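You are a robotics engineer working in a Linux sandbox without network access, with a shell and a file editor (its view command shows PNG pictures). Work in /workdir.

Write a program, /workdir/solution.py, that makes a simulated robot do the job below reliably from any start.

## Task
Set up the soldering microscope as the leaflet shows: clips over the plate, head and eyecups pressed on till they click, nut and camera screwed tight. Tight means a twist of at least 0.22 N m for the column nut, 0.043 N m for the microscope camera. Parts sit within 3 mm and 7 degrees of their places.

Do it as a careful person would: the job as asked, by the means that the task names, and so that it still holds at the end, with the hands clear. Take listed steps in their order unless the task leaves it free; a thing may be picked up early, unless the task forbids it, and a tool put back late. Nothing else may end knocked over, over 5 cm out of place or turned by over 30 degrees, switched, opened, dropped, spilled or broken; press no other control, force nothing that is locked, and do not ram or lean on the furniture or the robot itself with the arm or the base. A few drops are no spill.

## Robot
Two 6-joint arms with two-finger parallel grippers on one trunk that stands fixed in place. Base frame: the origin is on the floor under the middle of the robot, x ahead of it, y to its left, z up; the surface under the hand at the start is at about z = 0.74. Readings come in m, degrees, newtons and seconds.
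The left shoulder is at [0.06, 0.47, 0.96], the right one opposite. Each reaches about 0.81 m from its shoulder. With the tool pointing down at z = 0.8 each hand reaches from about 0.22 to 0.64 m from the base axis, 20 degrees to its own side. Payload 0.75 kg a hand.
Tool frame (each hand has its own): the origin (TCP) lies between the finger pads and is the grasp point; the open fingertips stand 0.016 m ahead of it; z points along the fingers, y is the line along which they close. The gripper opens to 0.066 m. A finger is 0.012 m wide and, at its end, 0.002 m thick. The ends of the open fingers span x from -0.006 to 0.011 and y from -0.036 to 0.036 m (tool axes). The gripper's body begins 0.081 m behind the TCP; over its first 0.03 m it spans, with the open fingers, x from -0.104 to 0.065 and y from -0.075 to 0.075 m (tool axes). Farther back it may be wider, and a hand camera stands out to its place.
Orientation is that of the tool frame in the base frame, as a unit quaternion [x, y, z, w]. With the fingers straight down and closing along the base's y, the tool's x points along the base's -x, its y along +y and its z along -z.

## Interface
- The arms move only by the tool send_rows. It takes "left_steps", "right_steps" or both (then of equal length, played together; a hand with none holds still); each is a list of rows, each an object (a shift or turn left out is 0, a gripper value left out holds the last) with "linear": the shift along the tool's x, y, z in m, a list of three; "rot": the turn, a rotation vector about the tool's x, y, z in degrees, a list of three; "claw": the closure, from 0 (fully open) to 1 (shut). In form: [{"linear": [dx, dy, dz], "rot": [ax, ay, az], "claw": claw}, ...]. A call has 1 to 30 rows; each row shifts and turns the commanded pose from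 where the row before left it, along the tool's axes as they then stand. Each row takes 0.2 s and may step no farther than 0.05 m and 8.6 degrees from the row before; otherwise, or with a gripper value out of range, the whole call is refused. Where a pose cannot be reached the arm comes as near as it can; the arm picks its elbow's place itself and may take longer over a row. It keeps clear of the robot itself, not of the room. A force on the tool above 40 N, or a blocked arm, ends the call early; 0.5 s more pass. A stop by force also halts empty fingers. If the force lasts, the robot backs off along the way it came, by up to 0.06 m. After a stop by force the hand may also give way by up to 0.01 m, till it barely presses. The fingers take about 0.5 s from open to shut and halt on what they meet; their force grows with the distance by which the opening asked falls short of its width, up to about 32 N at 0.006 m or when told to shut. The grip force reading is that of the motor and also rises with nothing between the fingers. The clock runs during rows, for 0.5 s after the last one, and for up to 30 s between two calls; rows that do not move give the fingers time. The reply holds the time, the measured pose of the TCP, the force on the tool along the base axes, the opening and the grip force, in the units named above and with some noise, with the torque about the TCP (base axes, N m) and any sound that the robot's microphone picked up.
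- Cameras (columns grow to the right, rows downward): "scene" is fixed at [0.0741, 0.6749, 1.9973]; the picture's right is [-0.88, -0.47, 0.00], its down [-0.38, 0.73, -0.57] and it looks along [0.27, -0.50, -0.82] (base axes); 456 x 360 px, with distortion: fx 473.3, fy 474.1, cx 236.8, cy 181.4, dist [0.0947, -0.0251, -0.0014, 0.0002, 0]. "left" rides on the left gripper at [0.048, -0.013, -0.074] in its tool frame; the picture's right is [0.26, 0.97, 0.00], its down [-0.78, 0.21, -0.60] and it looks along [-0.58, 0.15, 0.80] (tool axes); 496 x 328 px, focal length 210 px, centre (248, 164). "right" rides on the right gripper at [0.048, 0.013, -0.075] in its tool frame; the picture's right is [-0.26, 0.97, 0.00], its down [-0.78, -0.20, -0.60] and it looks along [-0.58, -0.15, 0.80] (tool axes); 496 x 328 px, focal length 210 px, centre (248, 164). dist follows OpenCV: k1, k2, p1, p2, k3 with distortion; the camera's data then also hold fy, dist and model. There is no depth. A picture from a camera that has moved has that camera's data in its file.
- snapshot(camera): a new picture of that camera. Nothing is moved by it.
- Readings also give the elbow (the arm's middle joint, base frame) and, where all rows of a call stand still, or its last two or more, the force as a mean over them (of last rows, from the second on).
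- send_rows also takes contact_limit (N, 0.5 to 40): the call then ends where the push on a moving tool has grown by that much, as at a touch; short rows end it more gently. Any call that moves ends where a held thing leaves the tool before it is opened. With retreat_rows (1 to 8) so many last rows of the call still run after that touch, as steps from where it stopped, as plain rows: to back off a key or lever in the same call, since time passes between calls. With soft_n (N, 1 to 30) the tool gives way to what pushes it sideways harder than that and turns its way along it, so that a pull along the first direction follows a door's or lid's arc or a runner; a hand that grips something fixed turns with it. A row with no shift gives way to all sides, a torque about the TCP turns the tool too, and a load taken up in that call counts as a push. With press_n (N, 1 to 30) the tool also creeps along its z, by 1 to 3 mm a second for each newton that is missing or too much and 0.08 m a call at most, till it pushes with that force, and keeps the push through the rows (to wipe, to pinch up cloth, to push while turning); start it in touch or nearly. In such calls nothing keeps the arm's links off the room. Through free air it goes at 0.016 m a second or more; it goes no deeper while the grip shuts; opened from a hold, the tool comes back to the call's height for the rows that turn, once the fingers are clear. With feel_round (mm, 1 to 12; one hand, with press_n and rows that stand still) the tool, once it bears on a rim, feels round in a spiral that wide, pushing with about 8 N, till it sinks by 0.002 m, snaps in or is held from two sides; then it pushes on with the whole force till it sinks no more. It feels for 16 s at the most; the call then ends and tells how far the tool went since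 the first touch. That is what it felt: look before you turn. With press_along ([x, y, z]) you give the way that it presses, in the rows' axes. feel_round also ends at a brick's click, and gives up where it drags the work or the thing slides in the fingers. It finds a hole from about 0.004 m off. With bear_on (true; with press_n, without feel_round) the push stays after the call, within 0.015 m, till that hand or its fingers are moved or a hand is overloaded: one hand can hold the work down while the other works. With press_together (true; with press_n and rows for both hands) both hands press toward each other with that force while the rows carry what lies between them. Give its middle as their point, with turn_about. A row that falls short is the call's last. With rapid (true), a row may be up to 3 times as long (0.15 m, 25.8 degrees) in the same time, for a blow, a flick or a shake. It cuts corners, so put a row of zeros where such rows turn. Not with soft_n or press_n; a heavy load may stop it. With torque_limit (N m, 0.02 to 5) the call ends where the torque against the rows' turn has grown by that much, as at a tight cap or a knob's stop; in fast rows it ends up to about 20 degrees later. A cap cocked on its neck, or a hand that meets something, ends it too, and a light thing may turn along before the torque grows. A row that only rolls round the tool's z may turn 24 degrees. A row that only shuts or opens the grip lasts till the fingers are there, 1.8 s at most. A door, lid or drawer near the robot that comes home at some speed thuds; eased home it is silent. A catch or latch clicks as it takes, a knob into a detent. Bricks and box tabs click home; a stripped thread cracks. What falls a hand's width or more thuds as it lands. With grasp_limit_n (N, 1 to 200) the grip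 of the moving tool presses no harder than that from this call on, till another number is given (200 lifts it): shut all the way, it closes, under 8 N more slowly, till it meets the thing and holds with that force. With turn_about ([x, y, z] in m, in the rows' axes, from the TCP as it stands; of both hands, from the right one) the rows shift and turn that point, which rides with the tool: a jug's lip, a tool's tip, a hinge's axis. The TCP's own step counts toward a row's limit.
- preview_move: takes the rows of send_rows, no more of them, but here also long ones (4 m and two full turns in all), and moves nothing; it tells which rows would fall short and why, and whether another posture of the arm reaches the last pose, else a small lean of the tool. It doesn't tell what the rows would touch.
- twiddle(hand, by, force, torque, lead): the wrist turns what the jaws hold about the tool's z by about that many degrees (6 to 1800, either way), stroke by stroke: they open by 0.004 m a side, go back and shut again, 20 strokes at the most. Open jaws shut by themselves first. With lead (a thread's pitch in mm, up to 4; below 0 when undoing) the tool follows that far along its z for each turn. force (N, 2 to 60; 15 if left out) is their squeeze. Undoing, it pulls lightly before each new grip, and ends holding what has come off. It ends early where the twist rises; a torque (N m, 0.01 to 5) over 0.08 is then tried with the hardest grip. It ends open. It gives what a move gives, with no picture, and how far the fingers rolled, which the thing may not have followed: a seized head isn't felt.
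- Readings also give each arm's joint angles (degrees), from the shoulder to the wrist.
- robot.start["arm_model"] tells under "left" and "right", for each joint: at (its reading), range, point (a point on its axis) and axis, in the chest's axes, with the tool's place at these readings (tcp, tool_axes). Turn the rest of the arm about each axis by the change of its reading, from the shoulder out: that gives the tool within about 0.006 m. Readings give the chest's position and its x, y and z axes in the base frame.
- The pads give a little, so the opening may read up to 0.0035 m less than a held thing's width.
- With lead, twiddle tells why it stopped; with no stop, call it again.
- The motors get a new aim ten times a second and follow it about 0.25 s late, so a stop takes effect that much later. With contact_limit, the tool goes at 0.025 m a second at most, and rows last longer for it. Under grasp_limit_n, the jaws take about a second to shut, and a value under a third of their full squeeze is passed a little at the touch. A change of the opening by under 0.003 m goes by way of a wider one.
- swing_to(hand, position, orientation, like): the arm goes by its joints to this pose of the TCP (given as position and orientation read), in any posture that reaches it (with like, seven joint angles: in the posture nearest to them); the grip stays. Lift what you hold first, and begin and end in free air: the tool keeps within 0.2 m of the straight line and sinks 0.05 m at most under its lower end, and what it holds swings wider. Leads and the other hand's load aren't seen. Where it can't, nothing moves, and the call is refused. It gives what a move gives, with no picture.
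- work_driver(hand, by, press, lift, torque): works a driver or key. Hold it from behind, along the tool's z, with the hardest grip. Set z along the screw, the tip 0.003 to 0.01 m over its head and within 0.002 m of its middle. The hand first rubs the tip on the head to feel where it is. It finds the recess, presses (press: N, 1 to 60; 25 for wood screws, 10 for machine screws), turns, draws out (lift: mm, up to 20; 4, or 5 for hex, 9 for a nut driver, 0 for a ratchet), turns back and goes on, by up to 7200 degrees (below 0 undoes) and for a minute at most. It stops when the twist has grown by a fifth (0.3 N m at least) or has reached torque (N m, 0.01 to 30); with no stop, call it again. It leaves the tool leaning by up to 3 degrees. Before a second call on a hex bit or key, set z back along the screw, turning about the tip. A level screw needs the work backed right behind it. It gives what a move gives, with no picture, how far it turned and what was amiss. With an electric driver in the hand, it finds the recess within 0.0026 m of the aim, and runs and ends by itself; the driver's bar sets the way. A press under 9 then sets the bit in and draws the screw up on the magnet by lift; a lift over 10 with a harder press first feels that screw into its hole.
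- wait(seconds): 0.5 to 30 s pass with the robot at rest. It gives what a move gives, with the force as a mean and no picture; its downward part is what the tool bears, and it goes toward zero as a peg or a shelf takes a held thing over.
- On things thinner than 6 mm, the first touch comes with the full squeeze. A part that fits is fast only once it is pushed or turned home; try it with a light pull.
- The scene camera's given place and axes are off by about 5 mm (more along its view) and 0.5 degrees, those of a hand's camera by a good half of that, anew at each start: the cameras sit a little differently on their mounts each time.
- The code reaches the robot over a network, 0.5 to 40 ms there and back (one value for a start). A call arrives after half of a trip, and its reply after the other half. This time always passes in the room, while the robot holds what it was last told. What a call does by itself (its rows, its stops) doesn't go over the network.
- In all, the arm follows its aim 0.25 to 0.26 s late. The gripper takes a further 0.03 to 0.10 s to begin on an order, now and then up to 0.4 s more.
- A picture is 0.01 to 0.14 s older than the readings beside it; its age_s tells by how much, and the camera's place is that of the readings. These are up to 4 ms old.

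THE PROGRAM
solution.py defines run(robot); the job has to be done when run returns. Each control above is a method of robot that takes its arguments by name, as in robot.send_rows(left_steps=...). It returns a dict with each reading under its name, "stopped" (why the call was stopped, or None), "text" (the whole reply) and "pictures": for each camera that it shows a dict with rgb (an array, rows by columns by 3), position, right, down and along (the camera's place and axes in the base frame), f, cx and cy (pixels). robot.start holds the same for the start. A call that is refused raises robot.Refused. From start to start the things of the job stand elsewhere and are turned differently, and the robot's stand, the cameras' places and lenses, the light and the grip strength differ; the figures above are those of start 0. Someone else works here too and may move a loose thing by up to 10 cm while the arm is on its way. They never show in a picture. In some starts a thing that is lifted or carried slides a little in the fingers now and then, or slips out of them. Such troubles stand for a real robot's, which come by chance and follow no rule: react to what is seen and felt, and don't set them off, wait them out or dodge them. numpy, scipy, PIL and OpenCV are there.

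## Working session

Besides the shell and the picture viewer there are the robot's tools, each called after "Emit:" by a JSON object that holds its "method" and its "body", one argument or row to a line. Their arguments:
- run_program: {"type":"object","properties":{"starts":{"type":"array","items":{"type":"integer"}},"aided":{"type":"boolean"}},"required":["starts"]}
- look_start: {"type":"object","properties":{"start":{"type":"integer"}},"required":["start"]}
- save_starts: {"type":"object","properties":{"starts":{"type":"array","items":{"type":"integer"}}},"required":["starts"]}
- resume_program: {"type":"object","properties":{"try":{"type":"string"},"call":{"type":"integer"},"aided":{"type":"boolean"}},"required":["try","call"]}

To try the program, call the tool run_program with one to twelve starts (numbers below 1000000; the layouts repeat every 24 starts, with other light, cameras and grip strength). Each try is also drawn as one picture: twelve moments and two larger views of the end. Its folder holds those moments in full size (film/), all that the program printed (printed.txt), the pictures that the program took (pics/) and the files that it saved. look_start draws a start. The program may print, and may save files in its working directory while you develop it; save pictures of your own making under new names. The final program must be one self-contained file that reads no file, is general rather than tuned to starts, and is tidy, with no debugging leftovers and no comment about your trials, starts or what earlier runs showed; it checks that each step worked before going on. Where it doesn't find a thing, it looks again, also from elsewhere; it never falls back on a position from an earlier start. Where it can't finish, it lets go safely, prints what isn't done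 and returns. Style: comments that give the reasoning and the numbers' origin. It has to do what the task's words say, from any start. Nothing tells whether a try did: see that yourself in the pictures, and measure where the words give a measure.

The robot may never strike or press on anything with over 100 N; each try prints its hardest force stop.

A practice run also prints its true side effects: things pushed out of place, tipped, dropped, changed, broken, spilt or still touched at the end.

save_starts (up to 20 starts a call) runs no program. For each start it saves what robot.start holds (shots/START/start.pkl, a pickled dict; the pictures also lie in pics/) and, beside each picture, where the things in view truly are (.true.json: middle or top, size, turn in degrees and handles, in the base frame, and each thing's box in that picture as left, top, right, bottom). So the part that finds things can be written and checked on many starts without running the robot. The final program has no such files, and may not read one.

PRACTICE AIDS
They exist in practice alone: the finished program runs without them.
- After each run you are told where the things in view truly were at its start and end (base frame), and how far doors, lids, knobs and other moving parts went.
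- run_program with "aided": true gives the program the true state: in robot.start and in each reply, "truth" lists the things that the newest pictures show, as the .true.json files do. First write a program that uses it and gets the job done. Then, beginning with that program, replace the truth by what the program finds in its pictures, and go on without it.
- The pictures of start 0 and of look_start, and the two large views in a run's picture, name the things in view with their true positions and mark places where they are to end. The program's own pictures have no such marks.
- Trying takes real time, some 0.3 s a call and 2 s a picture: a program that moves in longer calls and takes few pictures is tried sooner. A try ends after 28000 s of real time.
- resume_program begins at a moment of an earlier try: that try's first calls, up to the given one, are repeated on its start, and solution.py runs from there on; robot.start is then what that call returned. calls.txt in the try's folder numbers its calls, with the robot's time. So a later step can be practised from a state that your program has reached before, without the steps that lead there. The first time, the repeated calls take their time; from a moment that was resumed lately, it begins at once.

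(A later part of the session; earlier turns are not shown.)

```bash
cd /workdir && cat src/g_arm* src/f_sc*
```

```text
# ---------------------------------------------------------------- knowing where a hand truly is

class Calibration:
    """What lies between the motors' readings and the true poses of tool and camera: the place of
    the arm's foot, an offset in each joint and the camera's seat on the gripper."""

    def __init__(self, chain, mount):
        self.chain, self.given = chain, mount
        self.samples = []
        # The stated errors of joints (some degrees) and mount (some mm); the foot's allowance
        # also takes up the scene camera's error in placing the board.
        self.prior = np.zeros((18, 18))
        self.prior[:6, :6] = information(np.eye(4), 12, 0.8)
        self.prior[6:12, 6:12] = np.eye(6) / (2 * DEG) ** 2
        self.prior[12:, 12:] = information(mount, (3, 3, 6), 0.3)
        self.spread = np.linalg.inv(self.prior)
        self.set(np.zeros(18))

    def set(self, values):
        foot = pose(None, self.chain.shoulder)
        self.values, self.offsets = values, values[6:12]
        self.base, self.mount = twist(foot, values[:6]) @ inv(foot), twist(self.given, values[12:])

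    def tool(self, q):
        return self.base @ self.chain.forward(q + self.offsets)

    def slopes(self, q):
        """How the camera's pose changes with each of the 18 values."""
        T = self.tool(q)
        eye, J = (T @ self.mount)[:3, 3], np.zeros((6, 18))
        J[:, :6] = np.eye(6)
        J[:3, 3:6] = np.cross(eye - self.chain.shoulder, np.eye(3))
        J[:, 6:12] = np.kron(np.eye(2), self.base[:3, :3]) @ self.chain.jacobian(q + self.offsets, apply(inv(self.base), eye))
        J[:, 12:] = np.kron(np.eye(2), T[:3, :3])
        return J

    def doubt(self, q):
        """Covariance of the camera's pose as the readings give it."""
        J = self.slopes(q)
        return J @ self.spread @ J.T + UNMODELLED

    def learn(self, views):
        """Takes in views whose cameras were fitted to the scene. Those that disagree with the rest count little."""
        self.samples = [v for v in self.samples if v not in views] + list(views)
        for _ in range(4):
            held, pull = self.prior.copy(), -self.prior @ self.values
            for view in self.samples:
                J, miss = self.slopes(view.q), difference(view.T, self.tool(view.q) @ self.mount)
                weight = np.linalg.inv(view.covariance + UNMODELLED)
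                if len(self.samples) > 3:
                    weight /= 1 + miss @ weight @ miss / 20
                held, pull = held + J.T @ weight @ J, pull + J.T @ weight @ miss
            self.spread = np.linalg.inv(held)
            self.set(self.values + self.spread @ pull)


UNMODELLED = np.diag([0.4 * MM] * 3 + [0.1 * DEG] * 3) ** 2      # the scatter that the 18 values leave


# ---------------------------------------------------------------- moving a soft arm

STIFFNESS = np.array([43, 265, 227, 10, 37, 10.0])      # N m per radian of each joint's servo


class Slack:
    """A joint comes to rest short of its command: by its sag under the arm's weight and a load, and by friction
    against the way it last went. A Kalman filter for each joint follows sag, friction and a rest,
    beginning with the values that slow sweeps of the joints give."""

    SCATTER = np.array([0.1, 0.13, 0.18, 0.14, 0.19, 0.18]) * DEG       # what no model foretells of one move

    def __init__(self):
        self.state = np.array([[0, 0.157, 0.157, 0, 0, 0], [0.17, 0.78, 0.3, 0.2, 0.2, 0.18], [0] * 6]).T * DEG
        self.spread = np.array([np.diag([0.01, 0.04 + 0.1 * half / DEG, 0.05]) ** 2 * DEG ** 2 for half in self.state[:, 1]])

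    def terms(self, weight, load, way):
        loaded = np.where(np.arange(6) == 1, 0.55 + 0.07 * np.abs(weight + load), 1)       # the shoulder rubs more under load
        return np.stack([weight, -way * loaded, np.ones_like(way)], -1)

    def lag(self, weight, load, way):
        return (self.terms(weight, load, way) * self.state).sum(-1) + load / STIFFNESS

    def forget(self, amount):
        """In another posture, or with another load, the rest is another."""
        self.spread += np.diag([0, 0.015, 0.06]) ** 2 * DEG ** 2 * amount

    def reset(self):
        self.state[:, 2] = self.spread[:, 2] = self.spread[:, :, 2] = 0
        self.spread[:, 2, 2] = (0.06 * DEG) ** 2

    def learn(self, weight, load, way, lag):
        h = self.terms(weight, load, way)
        surprise = np.clip(lag - self.lag(weight, load, way), -0.7 * DEG, 0.7 * DEG) * np.abs(way)
        # A surprise far beyond the scatter means that the command has shifted, as it may with a fixed thing in the fingers.
        self.spread[:, 2, 2] += np.maximum(surprise ** 2 - (2 * self.SCATTER) ** 2, 0) / 2
        pull = np.einsum("jab,jb->ja", self.spread, h)
        gain = pull / ((pull * h).sum(1) + self.SCATTER ** 2)[:, None] * np.abs(way)[:, None]
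        self.state += gain * surprise[:, None]
        self.spread -= gain[:, :, None] * pull[:, None, :]


class Arm:
    WIDEST = 66 * MM

    def __init__(self, robot, side, scene):
        self.robot, self.side, self.scene, self.rng = robot, side, scene, np.random.default_rng(0)
        self.chain = Chain(robot.start["arm_model"][side], scene.chest)
        self.held = self.hold = self.grasp = None       # a part, its pose in the tool's axes and how it was meant to be held
        self.source, self.retried = None, 0     # where that part lay, and how often placing it went wrong
        self.bound_for_seat = False             # or for a rest
        self.engaged = None                     # the part that the fingers are round
        self.strength = 7.8                     # N m that the shoulder lifts surely; friction stalls it from 8 on
        self.read(robot.start)
        self.cal = Calibration(self.chain, inv(self.chain.forward(self.q)) @ View(robot.start["pictures"][side]).T)
        self.slack = Slack()
        self.command = self.resting()           # the joint angles last asked for
        self.local = np.eye(4)                  # what the latest picture adds to the calibration
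        outward = np.sign(self.chain.shoulder[1])
        self.parking = np.array([25 * outward, -25, 100, 0, 90, 0]) * DEG

    # -------- readings

    def read(self, reply):
        self.reply = reply
        T = pose(Rotation.from_quat(reply[self.side + "_orientation"]).as_matrix(), reply[self.side + "_position"])
        coarse = np.array(reply[self.side + "_joint angles"])[Chain.MOVING] * DEG * self.chain.signs
        # The pose is read more finely than the joints, and agrees with them except near a singular posture.
        fine = self.chain.solve(T, coarse)
        self.q = fine if fine is not None and np.abs(fine - coarse).max() < 1.5 * DEG else coarse
        self.opening = reply[self.side + "_gripper_width"]
        if self.held is not None:
            self.held.T = self.tool() @ self.hold
            self.held.clicked |= self.held.catch > 0 and any(sound in reply.get("heard", "") for sound in ("snap", "click"))

    def tool(self, q=None):
        return self.local @ self.cal.tool(self.q if q is None else q)

    def angles(self, T):
        """Joint readings at which the tool is truly at these poses, the wrist bent the usual way."""
        return self.chain.solve_all(inv(self.local @ self.cal.base) @ T)[..., 0, :] - self.cal.offsets

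    def room(self, q):
        """Degrees left to a joint's stop or to a straight wrist, at which its rolls would race."""
        return np.minimum(self.chain.room(q), np.nan_to_num(np.degrees(q[..., 4]) - 8, nan=-99))

    def look(self):
        view = View(self.robot.snapshot(camera=self.side)["pictures"][self.side])
        view.arm, view.q = self, self.q.copy()
        view.near = [Thing(finger_shape(self.opening), inv(self.cal.mount), "fingers")]
        self.expect(view)
        return view

    def expect(self, view):
        """Puts a view's camera where the readings have it."""
        view.T = self.cal.tool(view.q) @ self.cal.mount
        view.prior, view.info = view.T.copy(), np.linalg.inv(self.cal.doubt(view.q))

    # -------- commands

    def call(self, method, **arguments):
        try:
            reply = method(**arguments)
        except self.robot.Refused as refusal:
            raise NoWay(f"the {self.side} arm refused a move: {refusal}")
        self.read(reply)
        if reply["stopped"]:
            self.command = self.q               # a stop sets the command to the measured pose
            self.slack.reset()
            raise Trouble(f"the {self.side} arm was stopped: {reply['stopped']}")
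        if any("out of reach" in key for key in reply):
            self.slack.reset()
            self.command = self.resting()
            raise Trouble(f"the {self.side} arm fell short")

    def torque(self, q, force, point):
        """What a force at a point of the held part puts on each joint."""
        point = (self.chain.forward(q) @ self.hold @ np.r_[point, 1])[..., :3]
        return force @ self.chain.jacobian(q, point)[..., :3, :]

    def weights(self, q):
        """The joints' torques from the arm's own weight and from that of the held part."""
        load = 0 * q if self.held is None else self.torque(q, -9.81 * self.held.mass * EZ, self.held.shape.middle)
        return self.chain.weight(q), load

    def spare(self, q, part):
        """N m that the shoulder has left for rising with a part in the hand. Its sag shows the arm to weigh 0.73 of the typical."""
        reach = np.linalg.norm((self.chain.forward(q)[..., :3, 3] - self.chain.shoulder)[..., :2], axis=-1)
        return self.strength - 0.73 * self.chain.weight(q)[..., 1] - (0 if part is None else 9.81 * part.mass * reach)

    def resting(self):
        """The command under which the arm stays as it is and presses on nothing."""
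        return self.q - self.slack.lag(*self.weights(self.q), np.zeros(6))

    def anchor(self):
        """Rows are steps from the last command; this makes that command known. For free air only."""
        self.slack.reset()
        command = self.resting()
        T = self.chain.forward(command)
        self.call(self.robot.swing_to, hand=self.side, position=T[:3, 3].tolist(),
                  orientation=Rotation.from_matrix(T[:3, :3]).as_quat().tolist(), like=list(self.reply[self.side + "_joint angles"]))
        self.command = command

    def rows_to(self, commands):
        """The rows that take the command through these joint angles."""
        last, rows = self.command, []
        for command in commands:
            whole = difference(self.chain.forward(command), self.chain.forward(last))
            pieces = int(max(np.linalg.norm(whole[:3]) / 0.046, np.linalg.norm(whole[3:]) / (8.2 * DEG))) + 1
            along = self.chain.forward(np.linspace(last, command, pieces + 1))
            steps = [inv(a) @ b for a, b in zip(along, along[1:])]
            rows += [{"linear": D[:3, 3].tolist(), "rot": (rotvec(D[:3, :3]) / DEG).tolist()} for D in steps]
            last = command
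        self.command = last
        return rows

    def send(self, rows, **limits):
        for first in range(0, len(rows), 30):
            self.call(self.robot.send_rows, **{self.side + "_steps": rows[first:first + 30]}, **limits)

    def play(self, path, push=np.zeros((1, 6)), free=True):
        """Leads the joints along a path of readings, one a row. `push` is a torque (N m, per row and
        joint) that they are to exert on top. A joint with less far to go than its scatter is left in
        the middle of its friction, where it stays put."""
        path = np.atleast_2d(path)
        ways, way, reached = [], np.clip(push[-1] / 0.2, -1, 1), self.q
        for q in path:
            going = np.abs(q - reached) > 0.6 * Slack.SCATTER
            way, reached = np.where(going, np.sign(q - reached), way), np.where(going, q, reached)
            ways.append(way)
        weight, load = self.weights(path)
        self.send(self.rows_to(path - self.slack.lag(weight, load - push, np.array(ways))))
        if free:
            self.slack.learn(*self.weights(self.q), way, self.q - self.command)

    def straight(self, T, step):
        """The joints' path for a straight move of the tool, `step` m a row."""
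        here = self.tool()
        whole = difference(T, here)
        count = int(max(np.linalg.norm(whole[:3]), 0.2 * np.linalg.norm(whole[3:])) / step) + 1
        path = self.angles(np.array([twist(here, whole * k / count) for k in range(1, count + 1)]))
        if self.chain.room(path).min() < min(self.chain.room(self.q) - 0.5, 1) \
                or np.abs(np.diff(np.vstack([self.q, path]), axis=0)).max() > 40 * DEG:
            raise NoWay(f"the {self.side} arm does not reach that far")
        return path

    def line(self, T, step=15 * MM, free=True):
        self.play(self.straight(T, step), free=free)

    def edge(self, by, locked=()):
        """Shifts the hand without some joints, and without those that would pass a stop; it tilts a little for that."""
        path, free = [self.q], ~np.isin(np.arange(6), locked)
        while len(path) <= 6:
            J = self.chain.jacobian(path[-1]) * np.outer([1, 1, 1, 0.04, 0.04, 0.04], free)
            q = path[-1] + np.clip(np.linalg.lstsq(J, np.r_[by / 6, 0, 0, 0], rcond=1e-6)[0], -5 * DEG, 5 * DEG) * free
            blocked = self.chain.rooms(q) < np.minimum(self.chain.rooms(path[-1]), 2)
            free &= ~blocked
            path += [] if blocked.any() else [q]
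        self.play(path, free=False)

    def retreat(self, T, step, free=True):
        """Draws the hand back to a pose, straight if it can."""
        try:
            self.line(T, step, free)
        except NoWay:
            self.edge(T[:3, 3] - self.tool()[:3, 3])

    def hoist(self, rise):
        """Lifts the held part. Where that is too much for the shoulder, elbow and wrist do it."""
        if self.spare(self.q, self.held) > 0:
            self.retreat(moved(self.tool(), rise * EZ), 8 * MM)
        else:
            self.edge(rise * EZ, locked=[1])

    def reach(self, T, step):
        """A straight move that is corrected once, unless it was blocked. Returns the distance that is left."""
        for _ in range(2):
            self.line(T, step)
            miss = np.linalg.norm(self.tool()[:3, 3] - T[:3, 3])
            if not 1.6 * MM < miss < 6 * MM:
                break
        return miss

    def grip(self, opening, newtons=200):
        """Sets the fingers; the joints are eased first, or the jolt would set them sliding."""
        claw = float(np.clip(1 - opening / self.WIDEST, 0, 1))
        self.send(self.rows_to([self.resting()]) + [{"claw": claw}], grasp_limit_n=newtons)

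    # -------- keeping clear

    def gaps(self, q, opening, cargo=None, skip=(), tips=0.0):
        """For postures (n, 6): how near the hand, the forearm and points that ride with the tool come to anything.
        The fingertips, whose place is known best, may be granted more, most of all at the ground, which they may touch."""
        T, joints, _ = self.chain.frames(q + self.cal.offsets)
        balls = hand_balls(round(opening, 3))
        if cargo is not None:
            balls = np.vstack([balls, np.c_[cargo, np.zeros(len(cargo))]])
        links = np.concatenate([np.linspace(joints[:, 2], joints[:, 4], 8, axis=1),
                                np.linspace(joints[:, 1], joints[:, 2], 6, axis=1)[:, 3:5]], 1)
        points = np.concatenate([carry(T, balls[:, :3]), links], 1)
        granted, radii = np.r_[tips * (balls[:, 2] > 0), np.zeros(links.shape[1])], np.r_[balls[:, 3], [32 * MM] * links.shape[1]]
        return self.scene.clearance(apply(self.local @ self.cal.base, points), radii, skip, granted)

    def route(self, goal, margin=16 * MM, detours=0):
        """A path of readings to the goal: the shortest way over raised postures that keeps clear, else over random ones too.
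        The margin covers the lag at full speed; a narrow way is gone slowly and does with less."""
        cargo = None if self.held is None else apply(self.hold, self.held.skin)

        def gaps(q):
            return self.gaps(q, self.opening, cargo, [self.held])

        def extent(a, b):
            return np.abs(b - a) @ [0.5, 0.45, 0.35, 0.12, 0.2, 0.08]       # how far the hand's parts go, at most

        nodes = [self.q, goal]
        for q in (self.q, goal):
            T = self.tool(q)
            inward = unit((self.chain.shoulder - T[:3, 3]) * [1, 1, 0])
            nodes += [self.angles(moved(T, up * EZ + back * inward))
                      for up, back in ((.04, 0), (.1, 0), (.2, 0), (.05, .05), (.12, .1), (.25, .15))]
            nodes += [np.r_[q[0], self.parking[1:3], q[3:]], np.r_[q[0], self.parking[1:]]]
            nodes += list(q + self.rng.uniform([-15, 0, -30, -90, -50, -90], [15, 0, 10, 90, 70, 90], (detours, 6)) * DEG)
        if self.spare(self.q, self.held) < 0.2:             # folding the hand inward relieves the shoulder
            waist, shoulder, elbow, roll, pitch, spin = self.q
            for raised, folded in grid([6, 14, 30], [25, 50, 75, 100]) * DEG:
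                wrist = [roll * 0.5 ** (folded / (25 * DEG)), min(pitch + folded, 120 * DEG), spin]
                nodes += [np.r_[waist, shoulder - back, max(elbow - raised, 23 * DEG) + back, wrist] for back in (0, 25 * DEG)]
        nodes = np.array(nodes[:2] + [q for q in nodes[2:] if self.room(q) > 3])
        own = gaps(nodes)
        nodes = nodes[(own > margin) | (np.arange(len(nodes)) < 2)]
        length, weak = extent(nodes[:, None], nodes) + 0.03, self.spare(nodes, self.held) < 0
        length[(nodes[:, 1] < nodes[:, None, 1]) & (weak | weak[:, None])] = np.inf
        legs = {}
        while True:
            total, before = dijkstra(length, indices=0, return_predecessors=True)
            if not np.isfinite(total[1]) and margin > 7 * MM:
                return self.route(goal, 0.63 * margin, detours + 60)
            if not np.isfinite(total[1]):
                raise NoWay(f"the {self.side} arm finds no free way")
            stops = [1]
            while stops[0] != 0:
                stops.insert(0, before[stops[0]])
            for a, b in zip(stops, stops[1:]):
                if (a, b) not in legs:
                    u = np.linspace(0, 1, int(length[a, b] / 0.015) + 2)
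                    q = nodes[a] + u[:, None] * (nodes[b] - nodes[a])
                    need = np.full(len(u), margin)
                    for end, far in ((a, u), (b, 1 - u)):
                        if end < 2:             # next to a tight start or goal less has to do
                            need = np.minimum(need, own[end] - 2 * MM + 6 * margin * far * length[a, b])
                    legs[a, b] = q, gaps(q)
                    stalls = q[-1, 1] < q[0, 1] and self.spare(q, self.held).min() < 0
                    if stalls or (legs[a, b][1] < need).any():
                        length[a, b] = np.inf
                        break
            else:
                return np.vstack([self.paced(*legs[leg]) for leg in zip(stops, stops[1:])])

    def paced(self, q, gaps):
        """Rows along a leg: full speed in the open, slower near things, at both ends and for a laden shoulder that rises."""
        T = self.chain.forward(q)
        steps = np.array([difference(b, a) for a, b in zip(T, T[1:])])
        cost = np.maximum(np.linalg.norm(steps[:, :3], axis=1) / 0.04, np.linalg.norm(steps[:, 3:], axis=1) / (7.5 * DEG))
        cost = np.maximum(cost, np.abs(np.diff(q, axis=0)).max(1) / (12 * DEG))
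        cost = np.maximum(cost, -np.diff(q[:, 1]) / DEG / (1 + 2.2 * np.maximum(self.spare(q[1:], self.held), 0)))
        cost = np.r_[0, np.cumsum(cost * np.clip(28 * MM / np.maximum(gaps[1:], MM), 1, 2.5) + 1e-9)]
        count = int(cost[-1]) + 2
        sizes = np.minimum(1, 0.5 + np.minimum(np.arange(count), np.arange(count)[::-1]))
        marks = np.cumsum(sizes) / sizes.sum() * cost[-1]
        return np.stack([np.interp(marks, cost, column) for column in q.T], 1)

    def travel(self, goal, anchored=True):
        """Goes through free air to a posture, or to the posture for a pose."""
        self.local = np.eye(4)
        goal = self.angles(goal) if goal.ndim == 2 else goal
        if self.room(goal) < 0:
            raise NoWay(f"the {self.side} arm does not reach that far")
        path = self.route(goal)
        if anchored:
            self.anchor()
        self.slack.forget(1)
        try:
            self.play(path, free=False)
        except Trouble:
            self.strength -= 0.2 * (self.spare(self.q, self.held) < 1)          # it may have stalled
            raise
        if np.abs(self.q - goal).max() > 4 * DEG:
            raise Trouble(f"the {self.side} arm fell short")

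    @property
    def parked(self):
        return np.abs(self.q - self.parking).max() < 4 * DEG

    def park(self):
        if not self.parked:
            self.travel(self.parking)


# ---------------------------------------------------------------- what stands where

TABLE_Z, BOARD_THICKNESS = 0.74, 8 * MM


class Trouble(Exception):
    """A step went wrong; the text says how."""


class NoWay(Trouble):
    """An arm cannot get somewhere; nothing has moved."""


class Scene:
    """Everything known on the table, and how near the arms come to it."""

    def __init__(self, chest):
        self.chest, self.trunk = chest, Thing(TRUNK, pose(None, chest), "trunk")
        self.table, self.board, self.holders, self.stand = self.fixed = [
            Thing(shape, np.eye(4), name)
            for shape, name in ((TABLE, "table"), (BOARD, "board"), (HOLDERS, "holders"), (STAND, "stand"))]
        self.marks = self.fixed[1:]
        self.leaflet = Thing(LEAFLET, np.eye(4), "leaflet")
        self.beside = [Thing(shape, np.eye(4)) for shape in BESIDE]
        self.kit, self.parts, self.arms = kit(self.stand), [], []       # `parts` holds those of the kit whose place is known
        self.unexplained, self.looked_into = [], []                     # spots where a picture showed something unknown

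    def set_board(self, T):
        for thing in self.fixed + self.beside:
            thing.T = T.copy()

    @property
    def things(self):
        return self.fixed + [self.trunk, self.leaflet] + self.parts

    def use(self, arm):
        """One arm works at a time; the other waits beyond its reach."""
        for other in self.arms:
            if other is not arm:
                other.park()
        return arm

    def ground(self, points):
        """The height of the table, the board or the stand's foot under each point."""
        x, y, _ = np.abs(apply(inv(self.board.T), points)).T
        return TABLE_Z + np.select([(x < 0.11) & (y < 0.08), (x < 0.145) & (y < 0.38)], [28 * MM, BOARD_THICKNESS], 0)

    def clearance(self, points, radii, skip=(), leeway=0.0, horizon=30 * MM):
        """For sets of balls (sets, balls, 3): each set's least distance from all things but those skipped; none counts
        as more than `horizon`. A ball is granted its `leeway`, and three times as much over the ground, but none at the board's edge."""
        flat = points.reshape(-1, 3)
        radii, leeway = (np.broadcast_to(values, points.shape[:2]).ravel() for values in (radii, leeway))
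        gap, lowest, raised = np.full(len(flat), horizon), flat[:, 2] - radii - horizon, flat + np.outer(3 * leeway, EZ)
        if self.table not in skip:              # other furniture adjoins the table at the same height
            gap = np.minimum(gap, raised[:, 2] - radii - TABLE_Z)
        for thing in self.things[1:] + self.beside:
            if thing in skip:
                continue
            low, high = thing.bounds()
            near = np.flatnonzero(lowest < high[2])
            reach = radii[near] + horizon
            for axis in (1, 0):
                within = (flat[near, axis] > low[axis] - reach) & (flat[near, axis] < high[axis] + reach)
                near, reach = near[within], reach[within]
            if len(near):
                balls, granted = (raised[near], 0) if thing is self.board else (flat[near], leeway[near])
                distance = thing.shape.distance(apply(inv(thing.T), balls)) - radii[near] + granted
                # The robot itself keeps its hands some 8 mm from its trunk.
                gap[near] = np.minimum(gap[near], distance - 8 * MM * (thing is self.trunk))
        return gap.reshape(points.shape[:2]).min(1, initial=horizon)
```

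```bash
cd /workdir && cat src/i_f* src/l_sc*
```

```text
# ---------------------------------------------------------------- finding the parts

PALETTE = np.array([WHITE, BLACK, RED, YELLOW, GREEN, BLUE, NAVY, STEEL], float)


def tint(rgb):
    """A colour as its hue (three shares of its brightness) and the logarithm of that brightness."""
    lifted = np.asarray(rgb, np.float32)[..., :3] + 14          # keeps the hue of dark pixels calm
    level = lifted.mean(-1, keepdims=True)
    return np.concatenate([lifted / level, np.log(level)], -1)


def likeness(seen, wanted, darker, lighter, hue):
    """0 to 1: whether a tint can be the wanted one, in shade or in full light."""
    hue = hue + 0.22 * np.linalg.norm(wanted[..., :3] - 1, axis=-1)
    level = seen[..., 3] - wanted[..., 3]
    off = np.maximum(np.maximum(-level - darker, level - lighter), 0) / 0.13
    return np.exp(-0.5 * (((seen[..., :3] - wanted[..., :3]) ** 2).sum(-1) / hue ** 2 + off ** 2))


def palette_table():
    """How well each colour, in steps of 4, matches each of the palette; sides get as little as a fifth of the light."""
    seen = tint(np.indices((64,) * 3).reshape(3, -1).T * 4 + 2)
    dimmest = [0.6, 0.1, 0.25, 0.35, 0.2, 0.35, 0.2, 0.3]
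    return np.stack([np.max([likeness(seen, tint(colour * light), 0.15, 0.15, 0.07) for light in np.geomspace(low, 1.25, 6)], 0)
                     for colour, low in zip(PALETTE, dimmest)], -1)


MATCHES = palette_table()


def evidence(view, scene):
    """For each pixel: how much it speaks for (up to 1) or against (to -1) an unknown thing of each
    colour of the palette, and the depth of the known thing behind it (0 where it tells nothing)."""
    width, height = view.size
    uv = grid(np.arange(0, height, 2), np.arange(0, width, 2))[:, ::-1] + 0.5
    placed = view.placed(scene.things)
    depth, colour, which = cast(view, placed, uv)
    plain = np.isin(which, [k for k, (thing, _) in enumerate(placed) if thing in (scene.table, scene.board, scene.stand)])
    gain = np.median(lookup(view.rgb, uv)[plain] / colour[plain, :3], 0) if plain.sum() > 300 else np.ones(3)
    rgb = np.clip(view.rgb / gain, 0, 255).astype(np.uint8)

    def full(values):
        return cv2.resize(values.astype(np.float32).reshape((height + 1) // 2, (width + 1) // 2, -1), (width, height),
                          interpolation=cv2.INTER_NEAREST)

    seen, expected = tint(rgb), tint(full(colour[:, :3]))
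    match = MATCHES[(rgb >> 2) @ np.array([4096, 64, 1])]
    usual = likeness(seen, expected, 0.55, 0.2, 0.045)[..., None]
    votes = match * (1 - usual) - usual * (1 - match)
    # Steel, and white in the shade, are as grey as the board; they show by streaks where the board is smooth.
    level = cv2.cvtColor(rgb, cv2.COLOR_RGB2GRAY)
    streaks = cv2.absdiff(level, cv2.medianBlur(level, 11)) / (level + np.float32(14))
    smooth = usual[..., 0] * np.exp(-0.5 * (cv2.GaussianBlur(streaks, (0, 0), 0.8) / 0.06) ** 2)
    mirrored = np.maximum(match[..., -1], 0.85 * (1 - match[..., 1:5].max(-1)))         # steel also mirrors the blue table
    votes[..., -1] = mirrored * (1 - smooth) - smooth
    votes[..., 0] = match[..., 0] * (1 - smooth) - smooth * (1 - 0.6 * match[..., 0])
    # Along the known things' own edges a pixel's doubt in their places would pass for something new.
    busy = cv2.morphologyEx(expected, cv2.MORPH_GRADIENT, np.ones((5, 5))).max(-1) > 0.1
    return votes, np.where(busy, 0, full(np.where(plain, depth, 0)))


class Volume:
    """For each 4 mm cell over the bench and each colour: whether the pictures agree that it is there."""

    STEP = 4 * MM

    def __init__(self, scene, views):
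        self.scene, self.corner = scene, scene.board.T @ shift(WORK_X[0], WORK_Y[0], -6 * MM)
        self.size = (np.array([np.ptp(WORK_X), np.ptp(WORK_Y), 0.1]) / self.STEP).astype(int)
        cells = np.indices(self.size, np.float32).reshape(3, -1) * np.float32(self.STEP)
        votes, weights = np.zeros((cells.shape[1], len(PALETTE)), np.float32), np.zeros(cells.shape[1], np.float32)
        for view in views:
            said, depth = evidence(view, scene)
            M = (inv(view.T) @ self.corner).astype(np.float32)
            x, y, z = M[:3, :3] @ cells + M[:3, 3:]
            scale = np.float32(view.f) / np.maximum(z, 0.02)
            u, v = x * scale + np.float32(view.centre[0] + 0.5), y * scale + np.float32(view.centre[1] + 0.5)
            cell = np.flatnonzero((z > 0.04) & (z < 0.6) & (u >= 0) & (u < view.size[0]) & (v >= 0) & (v < view.size[1]))
            pixel = v[cell].astype(int) * view.size[0] + u[cell].astype(int)
            open_to = z[cell] < depth.ravel()[pixel]
            cell, pixel = cell[open_to], pixel[open_to]
            weight = np.minimum(0.28 / z[cell], 1.3) ** 2
            votes[cell] += said.reshape(-1, len(PALETTE))[pixel] * weight[:, None]
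            weights[cell] += weight
        votes /= weights[:, None] + 0.8
        behind, aside, _ = apply(inv(scene.leaflet.T) @ self.corner, cells.T).T
        votes[(behind > -8 * MM) & (np.abs(aside) < 0.225)] = -0.3              # the leaflet and its prop
        self.votes = np.ascontiguousarray(votes.T).reshape(-1, *self.size)
        # Steel shows thinner than it is, while ghosts are thick; so it counts by how it stands out from what is round it.
        self.votes[-1] -= 0.5 * cv2.GaussianBlur(self.votes[-1], (0, 0), 2.5) * (weights / (weights + 0.8)).reshape(self.size)

    def scores(self, T, points, colours):
        """The mean vote for coloured points at each of many poses."""
        where = carry(inv(self.corner) @ T, points) / self.STEP
        total = sum(map_coordinates(self.votes[k], np.moveaxis(where[:, colours == k], -1, 0), order=1).sum(1)
                    for k in set(colours))
        return total / len(points)

    def clear(self, thing):
        """Takes away the votes that a newly found thing accounts for."""
        middle = apply(inv(self.corner), thing.middle) / self.STEP
        reach = thing.shape.radius / self.STEP + 2
        cells = grid(*[np.arange(max(0, int(m - reach)), min(n, int(m + reach) + 1)) for m, n in zip(middle, self.size)])
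        inside = cells[thing.shape.distance(apply(inv(thing.T) @ self.corner, cells * self.STEP)) < 4 * MM].astype(int)
        self.votes[(slice(None), *inside.T)] = -0.3

    def peaks(self, colours, count, height=0.1):
        """The places where the votes for some colours are thickest, 30 mm apart at least."""
        strength = np.maximum(self.votes[colours, :, :, :int(height / self.STEP)].max(0) - 0.1, 0) ** 2
        plan, found = cv2.GaussianBlur(strength.sum(2), (0, 0), 1.5), []
        least = max(0.04 * plan.max(), 0.004)
        while len(found) < count and plan.max() > least:
            i, j = np.unravel_index(plan.argmax(), plan.shape)
            found.append(np.array([i, j, strength[max(i - 2, 0):i + 3, max(j - 2, 0):j + 3].sum((0, 1)).argmax()]))
            cv2.circle(plan, (int(j), int(i)), int(30 * MM / self.STEP), 0, -1)
        return apply(self.corner, np.reshape(found, (-1, 3)) * self.STEP)

    def guesses(self, shape, key, count, rng):
        """So many distinct poses of a shape, whose colour `key` stands out most; the likeliest first."""
        points, colours = speckles(shape, 160)
        key = (PALETTE == key).all(1).argmax()
        n, seeds = 9000 if np.abs(shape.middle[:2]).max() > MM else 3000, []
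        for peak in self.peaks([key], count + 2, 2 * shape.radius + 8 * MM):
            # Random poses that put a point of that colour there: upright, lying, upside down or leaning.
            lean = rng.choice([0, 90, 180], n, p=[0.35, 0.55, 0.1]) + rng.normal(size=n) * rng.choice([2, 22], n, p=[0.65, 0.35])
            spin = np.where(rng.random(n) < 0.7, rng.choice([90, 270], n), rng.uniform(0, 360, n))     # mostly on a flank
            R = Rotation.from_euler("ZYZ", np.c_[rng.uniform(0, 360, n), lean, spin], degrees=True).as_matrix()
            place = peak + rng.normal(size=(n, 3)) * 3 * MM - np.einsum("nij,nj->ni", R, rng.choice(points[colours == key], n))
            place[:, 2] = self.scene.ground(place + R @ shape.middle) - (R[:, 2] @ points.T).min(1)
            T = poses(R, place)
            seeds += list(T[distinct(T, self.scores(T, points[::3], colours[::3]), shape, 3)])
        if not seeds:
            return []
        T = np.array(seeds)
        best = self.scores(T, points, colours)
        for size in np.geomspace(1, 0.15, 8):
            step = rng.normal(size=(len(T) * 30, 6)) * size * np.repeat([3 * MM, 9 * DEG], 3)
            nudge = poses(Rotation.from_rotvec(step[:, 3:]).as_matrix(), step[:, :3])
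            tried = T.repeat(30, 0) @ pose(None, shape.middle) @ nudge @ pose(None, -shape.middle)
            scores = self.scores(tried, points, colours).reshape(len(T), 30)
            better = scores.max(1) > best
            T[better] = tried[scores.argmax(1) + 30 * np.arange(len(T))][better]
            best = np.maximum(best, scores.max(1))
        return [T[k] for k in distinct(T, best, shape, count) if best[k] > 5 / count * best.max()]


def speckles(shape, count):
    """Points on a shape with the numbers of their colours in the palette."""
    points, faces = shape.surface(count)
    return points, np.linalg.norm(tint(shape.colours[faces])[:, None] - tint(PALETTE), axis=2).argmin(1)


def distinct(T, scores, shape, count):
    """The best of many poses that differ in place, in their axis or in the lie of what sticks out."""
    tips = carry(T, np.array([[0, 0, 0], [0, 0, 2 * shape.middle[2]], shape.middle * [3, 3, 1]]))
    scores, chosen = scores.copy(), []
    while len(chosen) < count and scores.max() > -np.inf:
        chosen.append(scores.argmax())
        apart = np.linalg.norm(tips - tips[chosen[-1]], axis=2).max(1)
        scores[(apart < 0.5 * shape.radius) & (T[:, :3, 2] @ T[chosen[-1], :3, 2] > 0.7)] = -np.inf
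    return chosen


def best_views(views, thing, count):
    """The views that show a thing largest, clear of the fingers."""
    points, worth = apply(thing.T, thing.shape.surface(12)[0]), []
    for view in views:
        local = apply(inv(view.T), points)
        uv = view.pixels(local)
        free = view.inside(uv) & (local[:, 2] > 0.03)
        if free.any():
            free &= cast(view, [(t, t.T) for t in view.near], uv.clip(0, view.size))[2] < 0
        worth.append(free.mean() / np.linalg.norm(local, axis=1).mean())
    return [views[k] for k in np.argsort(worth)[::-1][:count] if worth[k] > 0.6]


def pointer_votes(part, views, scene):
    """For each turn of a part, in steps of 2 degrees: how much the pictures' edges speak for or against its leaf
    or key being there. Where that would be hidden they say nothing; one clear picture gives about 0.4."""
    body, pointer = POINTERS[part.shape]
    others, votes = [t for t in scene.things if t is not part] + [Thing(body, part.T)], np.zeros((18, 10))
    for view in views:
        for sector in range(len(votes)):
            tried = Thing(pointer, part.T @ turn(EZ, 20 * sector + 9))
            outline, seen = Outline(view, others + [tried], [tried], spacing=1.5), inv(view.T) @ tried.T
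            if len(outline.uv):
                scores = edge_scores(view, outline, seen @ turns(EZ, range(-9, 10, 2)) @ inv(seen), 1.0)
                votes[sector] += (scores - 0.3) * min(len(outline.uv) / 30, 1)
    return votes.ravel()


def red_misfit(part, views, scene):
    """The camera is nearly a cube, and its steel ring shows poorly against the bench, but well where it hides the red.
    Returns the share of the red pixels, seen or expected, that are not both."""
    wrong, red = 0, 1
    for view in views:
        reach = 1.2 * part.shape.radius * view.f / np.linalg.norm(part.middle - view.T[:3, 3])
        uv = view.project(part.middle) + grid(*[np.linspace(-reach, reach, 60)] * 2)
        uv, placed = uv[view.inside(uv)], view.placed([t for t in scene.things if t is not part] + [part])
        _, colour, which = cast(view, placed, uv)
        clear = ~np.isin(which, [k for k, (thing, _) in enumerate(placed) if thing in view.near])
        seen, expected = (tint(rgb[clear])[:, 0] > 1.3 for rgb in (lookup(view.rgb, uv), colour))
        wrong, red = wrong + (seen ^ expected).sum(), red + (seen | expected).sum()
    return wrong / red


def levelled(part, scene):
    """The nearest pose in which a part stands or lies flat on the ground."""
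    axis, middle = part.T[:3, 2], part.middle
    T = pose(align(axis, axis * ([0, 0, 1] if abs(axis[2]) > 0.7 else [1, 1, 0])) @ part.T[:3, :3])
    if part.shape is CLIP and abs(axis[2]) <= 0.7:      # it rolls until its leaf, 4 degrees below level, meets the ground
        T = T @ turn(EZ, -np.sign(T[2, 1]) * (4 + np.degrees(np.arcsin(T[2, 0]))))
    T = moved(T, middle - apply(T, part.shape.middle))
    skin = apply(T, part.shape.vertices)
    return moved(T, (scene.ground(skin) - skin[:, 2]).max() * EZ)


def recognise(part, guesses, volume, views, scene):
    """Puts a part at the best of some guessed poses and their twins, and returns how convincing that is:
    the share of its edges that the pictures show, half its colours' votes, less for not resting on anything."""
    others, points = [t for t in scene.things if t is not part], speckles(part.shape, 700)

    def judged(T, shift_mm=6, turn_deg=15):
        part.T = T
        doubt = information(np.eye(4), shift_mm, turn_deg, part.middle - T[:3, 3])
        share, count = fit(best_views(views, part, 5), others + [part], {part: doubt}, (), (6, 3, 2))[part]
        skin = apply(part.T, part.shape.vertices)
        afloat = abs((skin[:, 2] - scene.ground(skin)).min())
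        colour = volume.scores(part.T[None], *points)[0]
        doubt = np.clip(20 * afloat - 0.05, 0, 0.15) + 0.1 * (part.key is STEEL)            # any streak passes for steel
        return share * count / (count + 25) + 0.5 * colour - doubt, part.T

    results = [(0.0, part.T)]
    for T in guesses:
        results.append(judged(T))
        if results[-1][0] > 0.9:
            break
    score, T = max(results, key=lambda result: result[0])
    if score > 0.35 and len(part.twins):
        twins = T @ part.twins
        results += [judged(twins[k]) for k in np.argsort(-volume.scores(twins, *points))[:5]]
    score, part.T = max(results, key=lambda result: result[0])
    if score > 0.35 and part.shape is ZOOM:
        score, part.T = judged(part.T @ turn(EZ, 2 * pointer_votes(part, best_views(views, part, 8), scene).argmax()))
    if score > 0.35:                            # most parts lie flat, which pictures from afar show poorly
        free, flat = part.T, judged(levelled(part, scene), (4, 4, 0.3), (0.5, 0.5, 10))
        score, part.T = max([(score, free), flat], key=lambda result: result[0] + 0.06 * (result is flat))
    if part.flip is not None and part.T[2, 2] < 0:
        part.T = part.T @ part.flip
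    if part.shape is NUT and part.T[2, 2] < -0.7:       # its narrow base shows from near by only
        part.T = part.T @ about(8.35, EX, 180)
    return score


def identify(wanted, views, scene, rng, bar):
    """Looks for parts in some views; those that convince are put into the scene. Plain colours go first, then
    big parts before small ones, which would fit inside them. Big parts leave ghosts in the votes round them, which
    would drown the small clips; so those, and what was missed, get fresh votes and more guesses."""
    earlier = [part for part in wanted if part in scene.parts]
    scene.parts = [part for part in scene.parts if part not in wanted]
    wanted = sorted(wanted, key=lambda part: (part not in earlier, part.key in (BLACK, STEEL), -part.shape.areas.sum()))
    for batch, count in (([part for part in wanted if part.shape is not CLIP], 10), (wanted, 18)):
        batch = [part for part in batch if part not in scene.parts]
        volume = Volume(scene, views) if batch else None
        for part in batch:
            score = recognise(part, [part.T], volume, views, scene) if part in earlier else 0
            if score < bar:
                score = recognise(part, volume.guesses(part.shape, part.key, count, rng), volume, views, scene)
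            if score > bar and all(other.shape.distance(apply(inv(other.T), part.middle[None]))[0] > 0 for other in scene.parts):
                scene.parts.append(part)
                volume.clear(part)


def find_parts(wanted, views, scene, rng, rounds):
    """Finds parts in the views at hand, then checks them, and seeks the rest, in closer ones."""
    for turn_number in range(rounds):
        identify(wanted, views, scene, rng, max(0.7 - 0.04 * turn_number, 0.55))
        missing = [part for part in wanted if part not in scene.parts]
        if turn_number > 0:
            wanted = missing
        if not wanted or turn_number == rounds - 1:
            break
        spots = [part.middle for part in wanted if part not in missing]
        if missing:
            spots += list(Volume(scene, views).peaks(np.arange(len(PALETTE)), 2 + 2 * len(missing)))
        if spots:
            count = int(np.clip(len(spots) * 0.8, 2, 14))
            views = views + tour(scene, plan_survey(scene.arms, scene, np.array(spots), views, count, (0.17, 0.27), rng))
    return not missing


# ---------------------------------------------------------------- screwing

SPIN_LEVER = 9 * MM             # the adapter spins in its port at a twist of about this times the push on it


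class Screwing:
    """An arm's longest clockwise sweep about a part's axis. The arms seldom reach the top of the
    microscope with an upright hand, so the hand leans and goes round on a cone."""

    def __init__(self, arm, part):
        self.arm, self.part, self.merit = arm, part, 0
        self.angle, self.running, self.proofs = None, [], 0     # where the hand is, the twists of running down, signs of tightness
        self.opening = min(2 * part.radius + 12 * MM, arm.WIDEST)
        angles, outward = np.arange(360, -360, -5), pose(None, 4 * MM * unit(part.T[:3, 3] - arm.chain.shoulder))
        for grasp in part.grasps:
            if abs(grasp.lean) > 50 or grasp.rank:
                continue
            tools = self.frame @ turns(EZ, angles[:72]) @ grasp.T
            q = arm.angles(np.array([outward @ tools, tools @ at(z=-45), shift(z=-part.offset()[1]) @ tools]))
            good = arm.room(q).min(0) > 6
            good[good] = arm.gaps(q[2, good], self.opening, skip=[part, part.parent]) > 4 * MM
            good, q = np.tile(good, 2), np.tile(q[2], (2, 1))
            first = 0
            for k in range(1, len(angles)):
                if not (good[k - 1] and good[k]) or np.abs(q[k] - q[k - 1]).max() > 20 * DEG:
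                    first = k
                # A square is turned by whole quarters, with 10 degrees to spare.
                length = min(angles[first] - angles[k], 200)
                length = length * (length >= 40) if part.round else max(length - 10, 0) // 90 * 90
                if length / (1 + abs(grasp.lean) / 25) > self.merit:
                    self.merit, self.grasp = length / (1 + abs(grasp.lean) / 25), grasp
                    self.first, self.last = angles[k] + length + 10 * (not part.round), angles[k] + 5 * (not part.round)

    @property
    def frame(self):
        return pose(self.part.seat[:3, :3], self.part.T[:3, 3])

    @property
    def start(self):
        """Where the fingers take hold; on a square that is at two flats."""
        return self.first - (0 if self.part.round else (self.first - self.part.offset()[3]) % 90)

    def tool(self, angle):
        return self.frame @ turn(EZ, angle) @ self.grasp.T

    def sweep(self, end, push=None):
        """Goes round to an angle, with open fingers, or with shut ones and a push downward."""
        arm, angles = self.arm, np.linspace(self.angle, end, int(abs(end - self.angle) / 8) + 2)[1:]
        path = arm.angles(np.array([shift(z=0 if push is None else -MM) @ self.tool(angle) for angle in angles]))
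        if np.isnan(path).any():
            raise NoWay(f"the {arm.side} arm does not reach round the {self.part.name}")
        arm.play(path, -(push or 0) * arm.chain.jacobian(path)[:, 2], free=push is None)
        self.angle = end

    def drive(self, degrees, push):
        """Turns the gripped part clockwise, no farther than the sweep goes. Returns the twist on it in N m."""
        arm, part, end = self.arm, self.part, max(self.angle - degrees, self.last)
        if arm.opening < part.width - 6 * MM:
            raise Trouble(f"the fingers lost the {part.name}")
        part.T = part.T @ turn(EZ, end - self.angle)
        self.sweep(end, push)
        lever = arm.tool()[:3, 3] - part.T[:3, 3]
        return arm.reply[arm.side + "_moment"][2] + np.cross(lever, arm.reply[arm.side + "_wrist_force"])[2]

    def wrench(self):
        """A stroke on the nut. Once down, its twist grows by 0.02 N m a degree, and at about twice the twist asked for
        the loose stand turns along; so the steps get short near the end, and shorter when the twist has begun to rise.
        The joints' friction, read while running down, is taken off."""
        part, rise = self.part, 0
        self.arm.grip(0, newtons=20)
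        while self.angle > self.last and self.proofs < 3:
            far = part.offset()[1] > 2 * MM and not self.proofs
            twist_read = self.drive(4 if rise > 0.1 else 30 if far else 10, 0)
            rise = twist_read - np.median(self.running + [0.08] * 3)
            self.running += [twist_read] * int(rise < 0.1)
            self.proofs += int(rise > 1.25 * part.tight) + 2 * int(rise > 1.8 * part.tight)

    def clutch(self):
        """A stroke on the camera. Once it is home, the adapter spins along under it. A push, built up over the first
        strokes, makes that take three times the twist asked for; it shows as a rise over the twist of running down."""
        part, twists = self.part, []
        push = min(4 + len(self.running), 3 * part.tight / SPIN_LEVER)
        self.arm.grip(0, newtons=1.5 * push)
        while self.angle > self.last:
            twists.append(self.drive(32, push))
        self.running.append(np.mean(twists))
        refused = len(self.running) > 10 and self.running[-1] > min(self.running) + 1.5 * part.tight
        self.proofs = self.proofs + 2 if refused else 0

    def work(self):
        """Turns the part, stroke by stroke, until it is down and has proved tight."""
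        arm, part = self.arm, self.part
        arm.grasp = self.grasp
        close_in(arm, part, lambda: self.tool(self.start), self.opening)
        self.angle = self.start
        # The nut has seven turns to go and the camera three; a few more are granted.
        for count in range(int((11 if part.round else 7) * 360 / (self.first - self.last))):
            self.wrench() if part.round else self.clutch()
            arm.grip(self.opening)
            if part.round or count % 2 == 0 or self.proofs:
                locate(arm, part)
            if self.proofs >= 3:
                break
            self.sweep(self.start)
            if np.linalg.norm(arm.tool()[:3, 3] - self.tool(self.start)[:3, 3]) > 2 * MM:
                arm.line(self.tool(self.start), 3 * MM)
        withdraw(arm)
        if self.proofs < 3 or part.offset()[1] > 2.5 * MM:
            raise Trouble(f"the {part.name} does not come tight")


def screw_home(scene, part):
    screwing = max((Screwing(arm, part) for arm in scene.arms), key=lambda one: one.merit)
    if not screwing.merit:
        raise NoWay(f"no hand can turn the {part.name}")
    scene.use(screwing.arm)
    screwing.work()
    part.settle()
    part.done = True
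```

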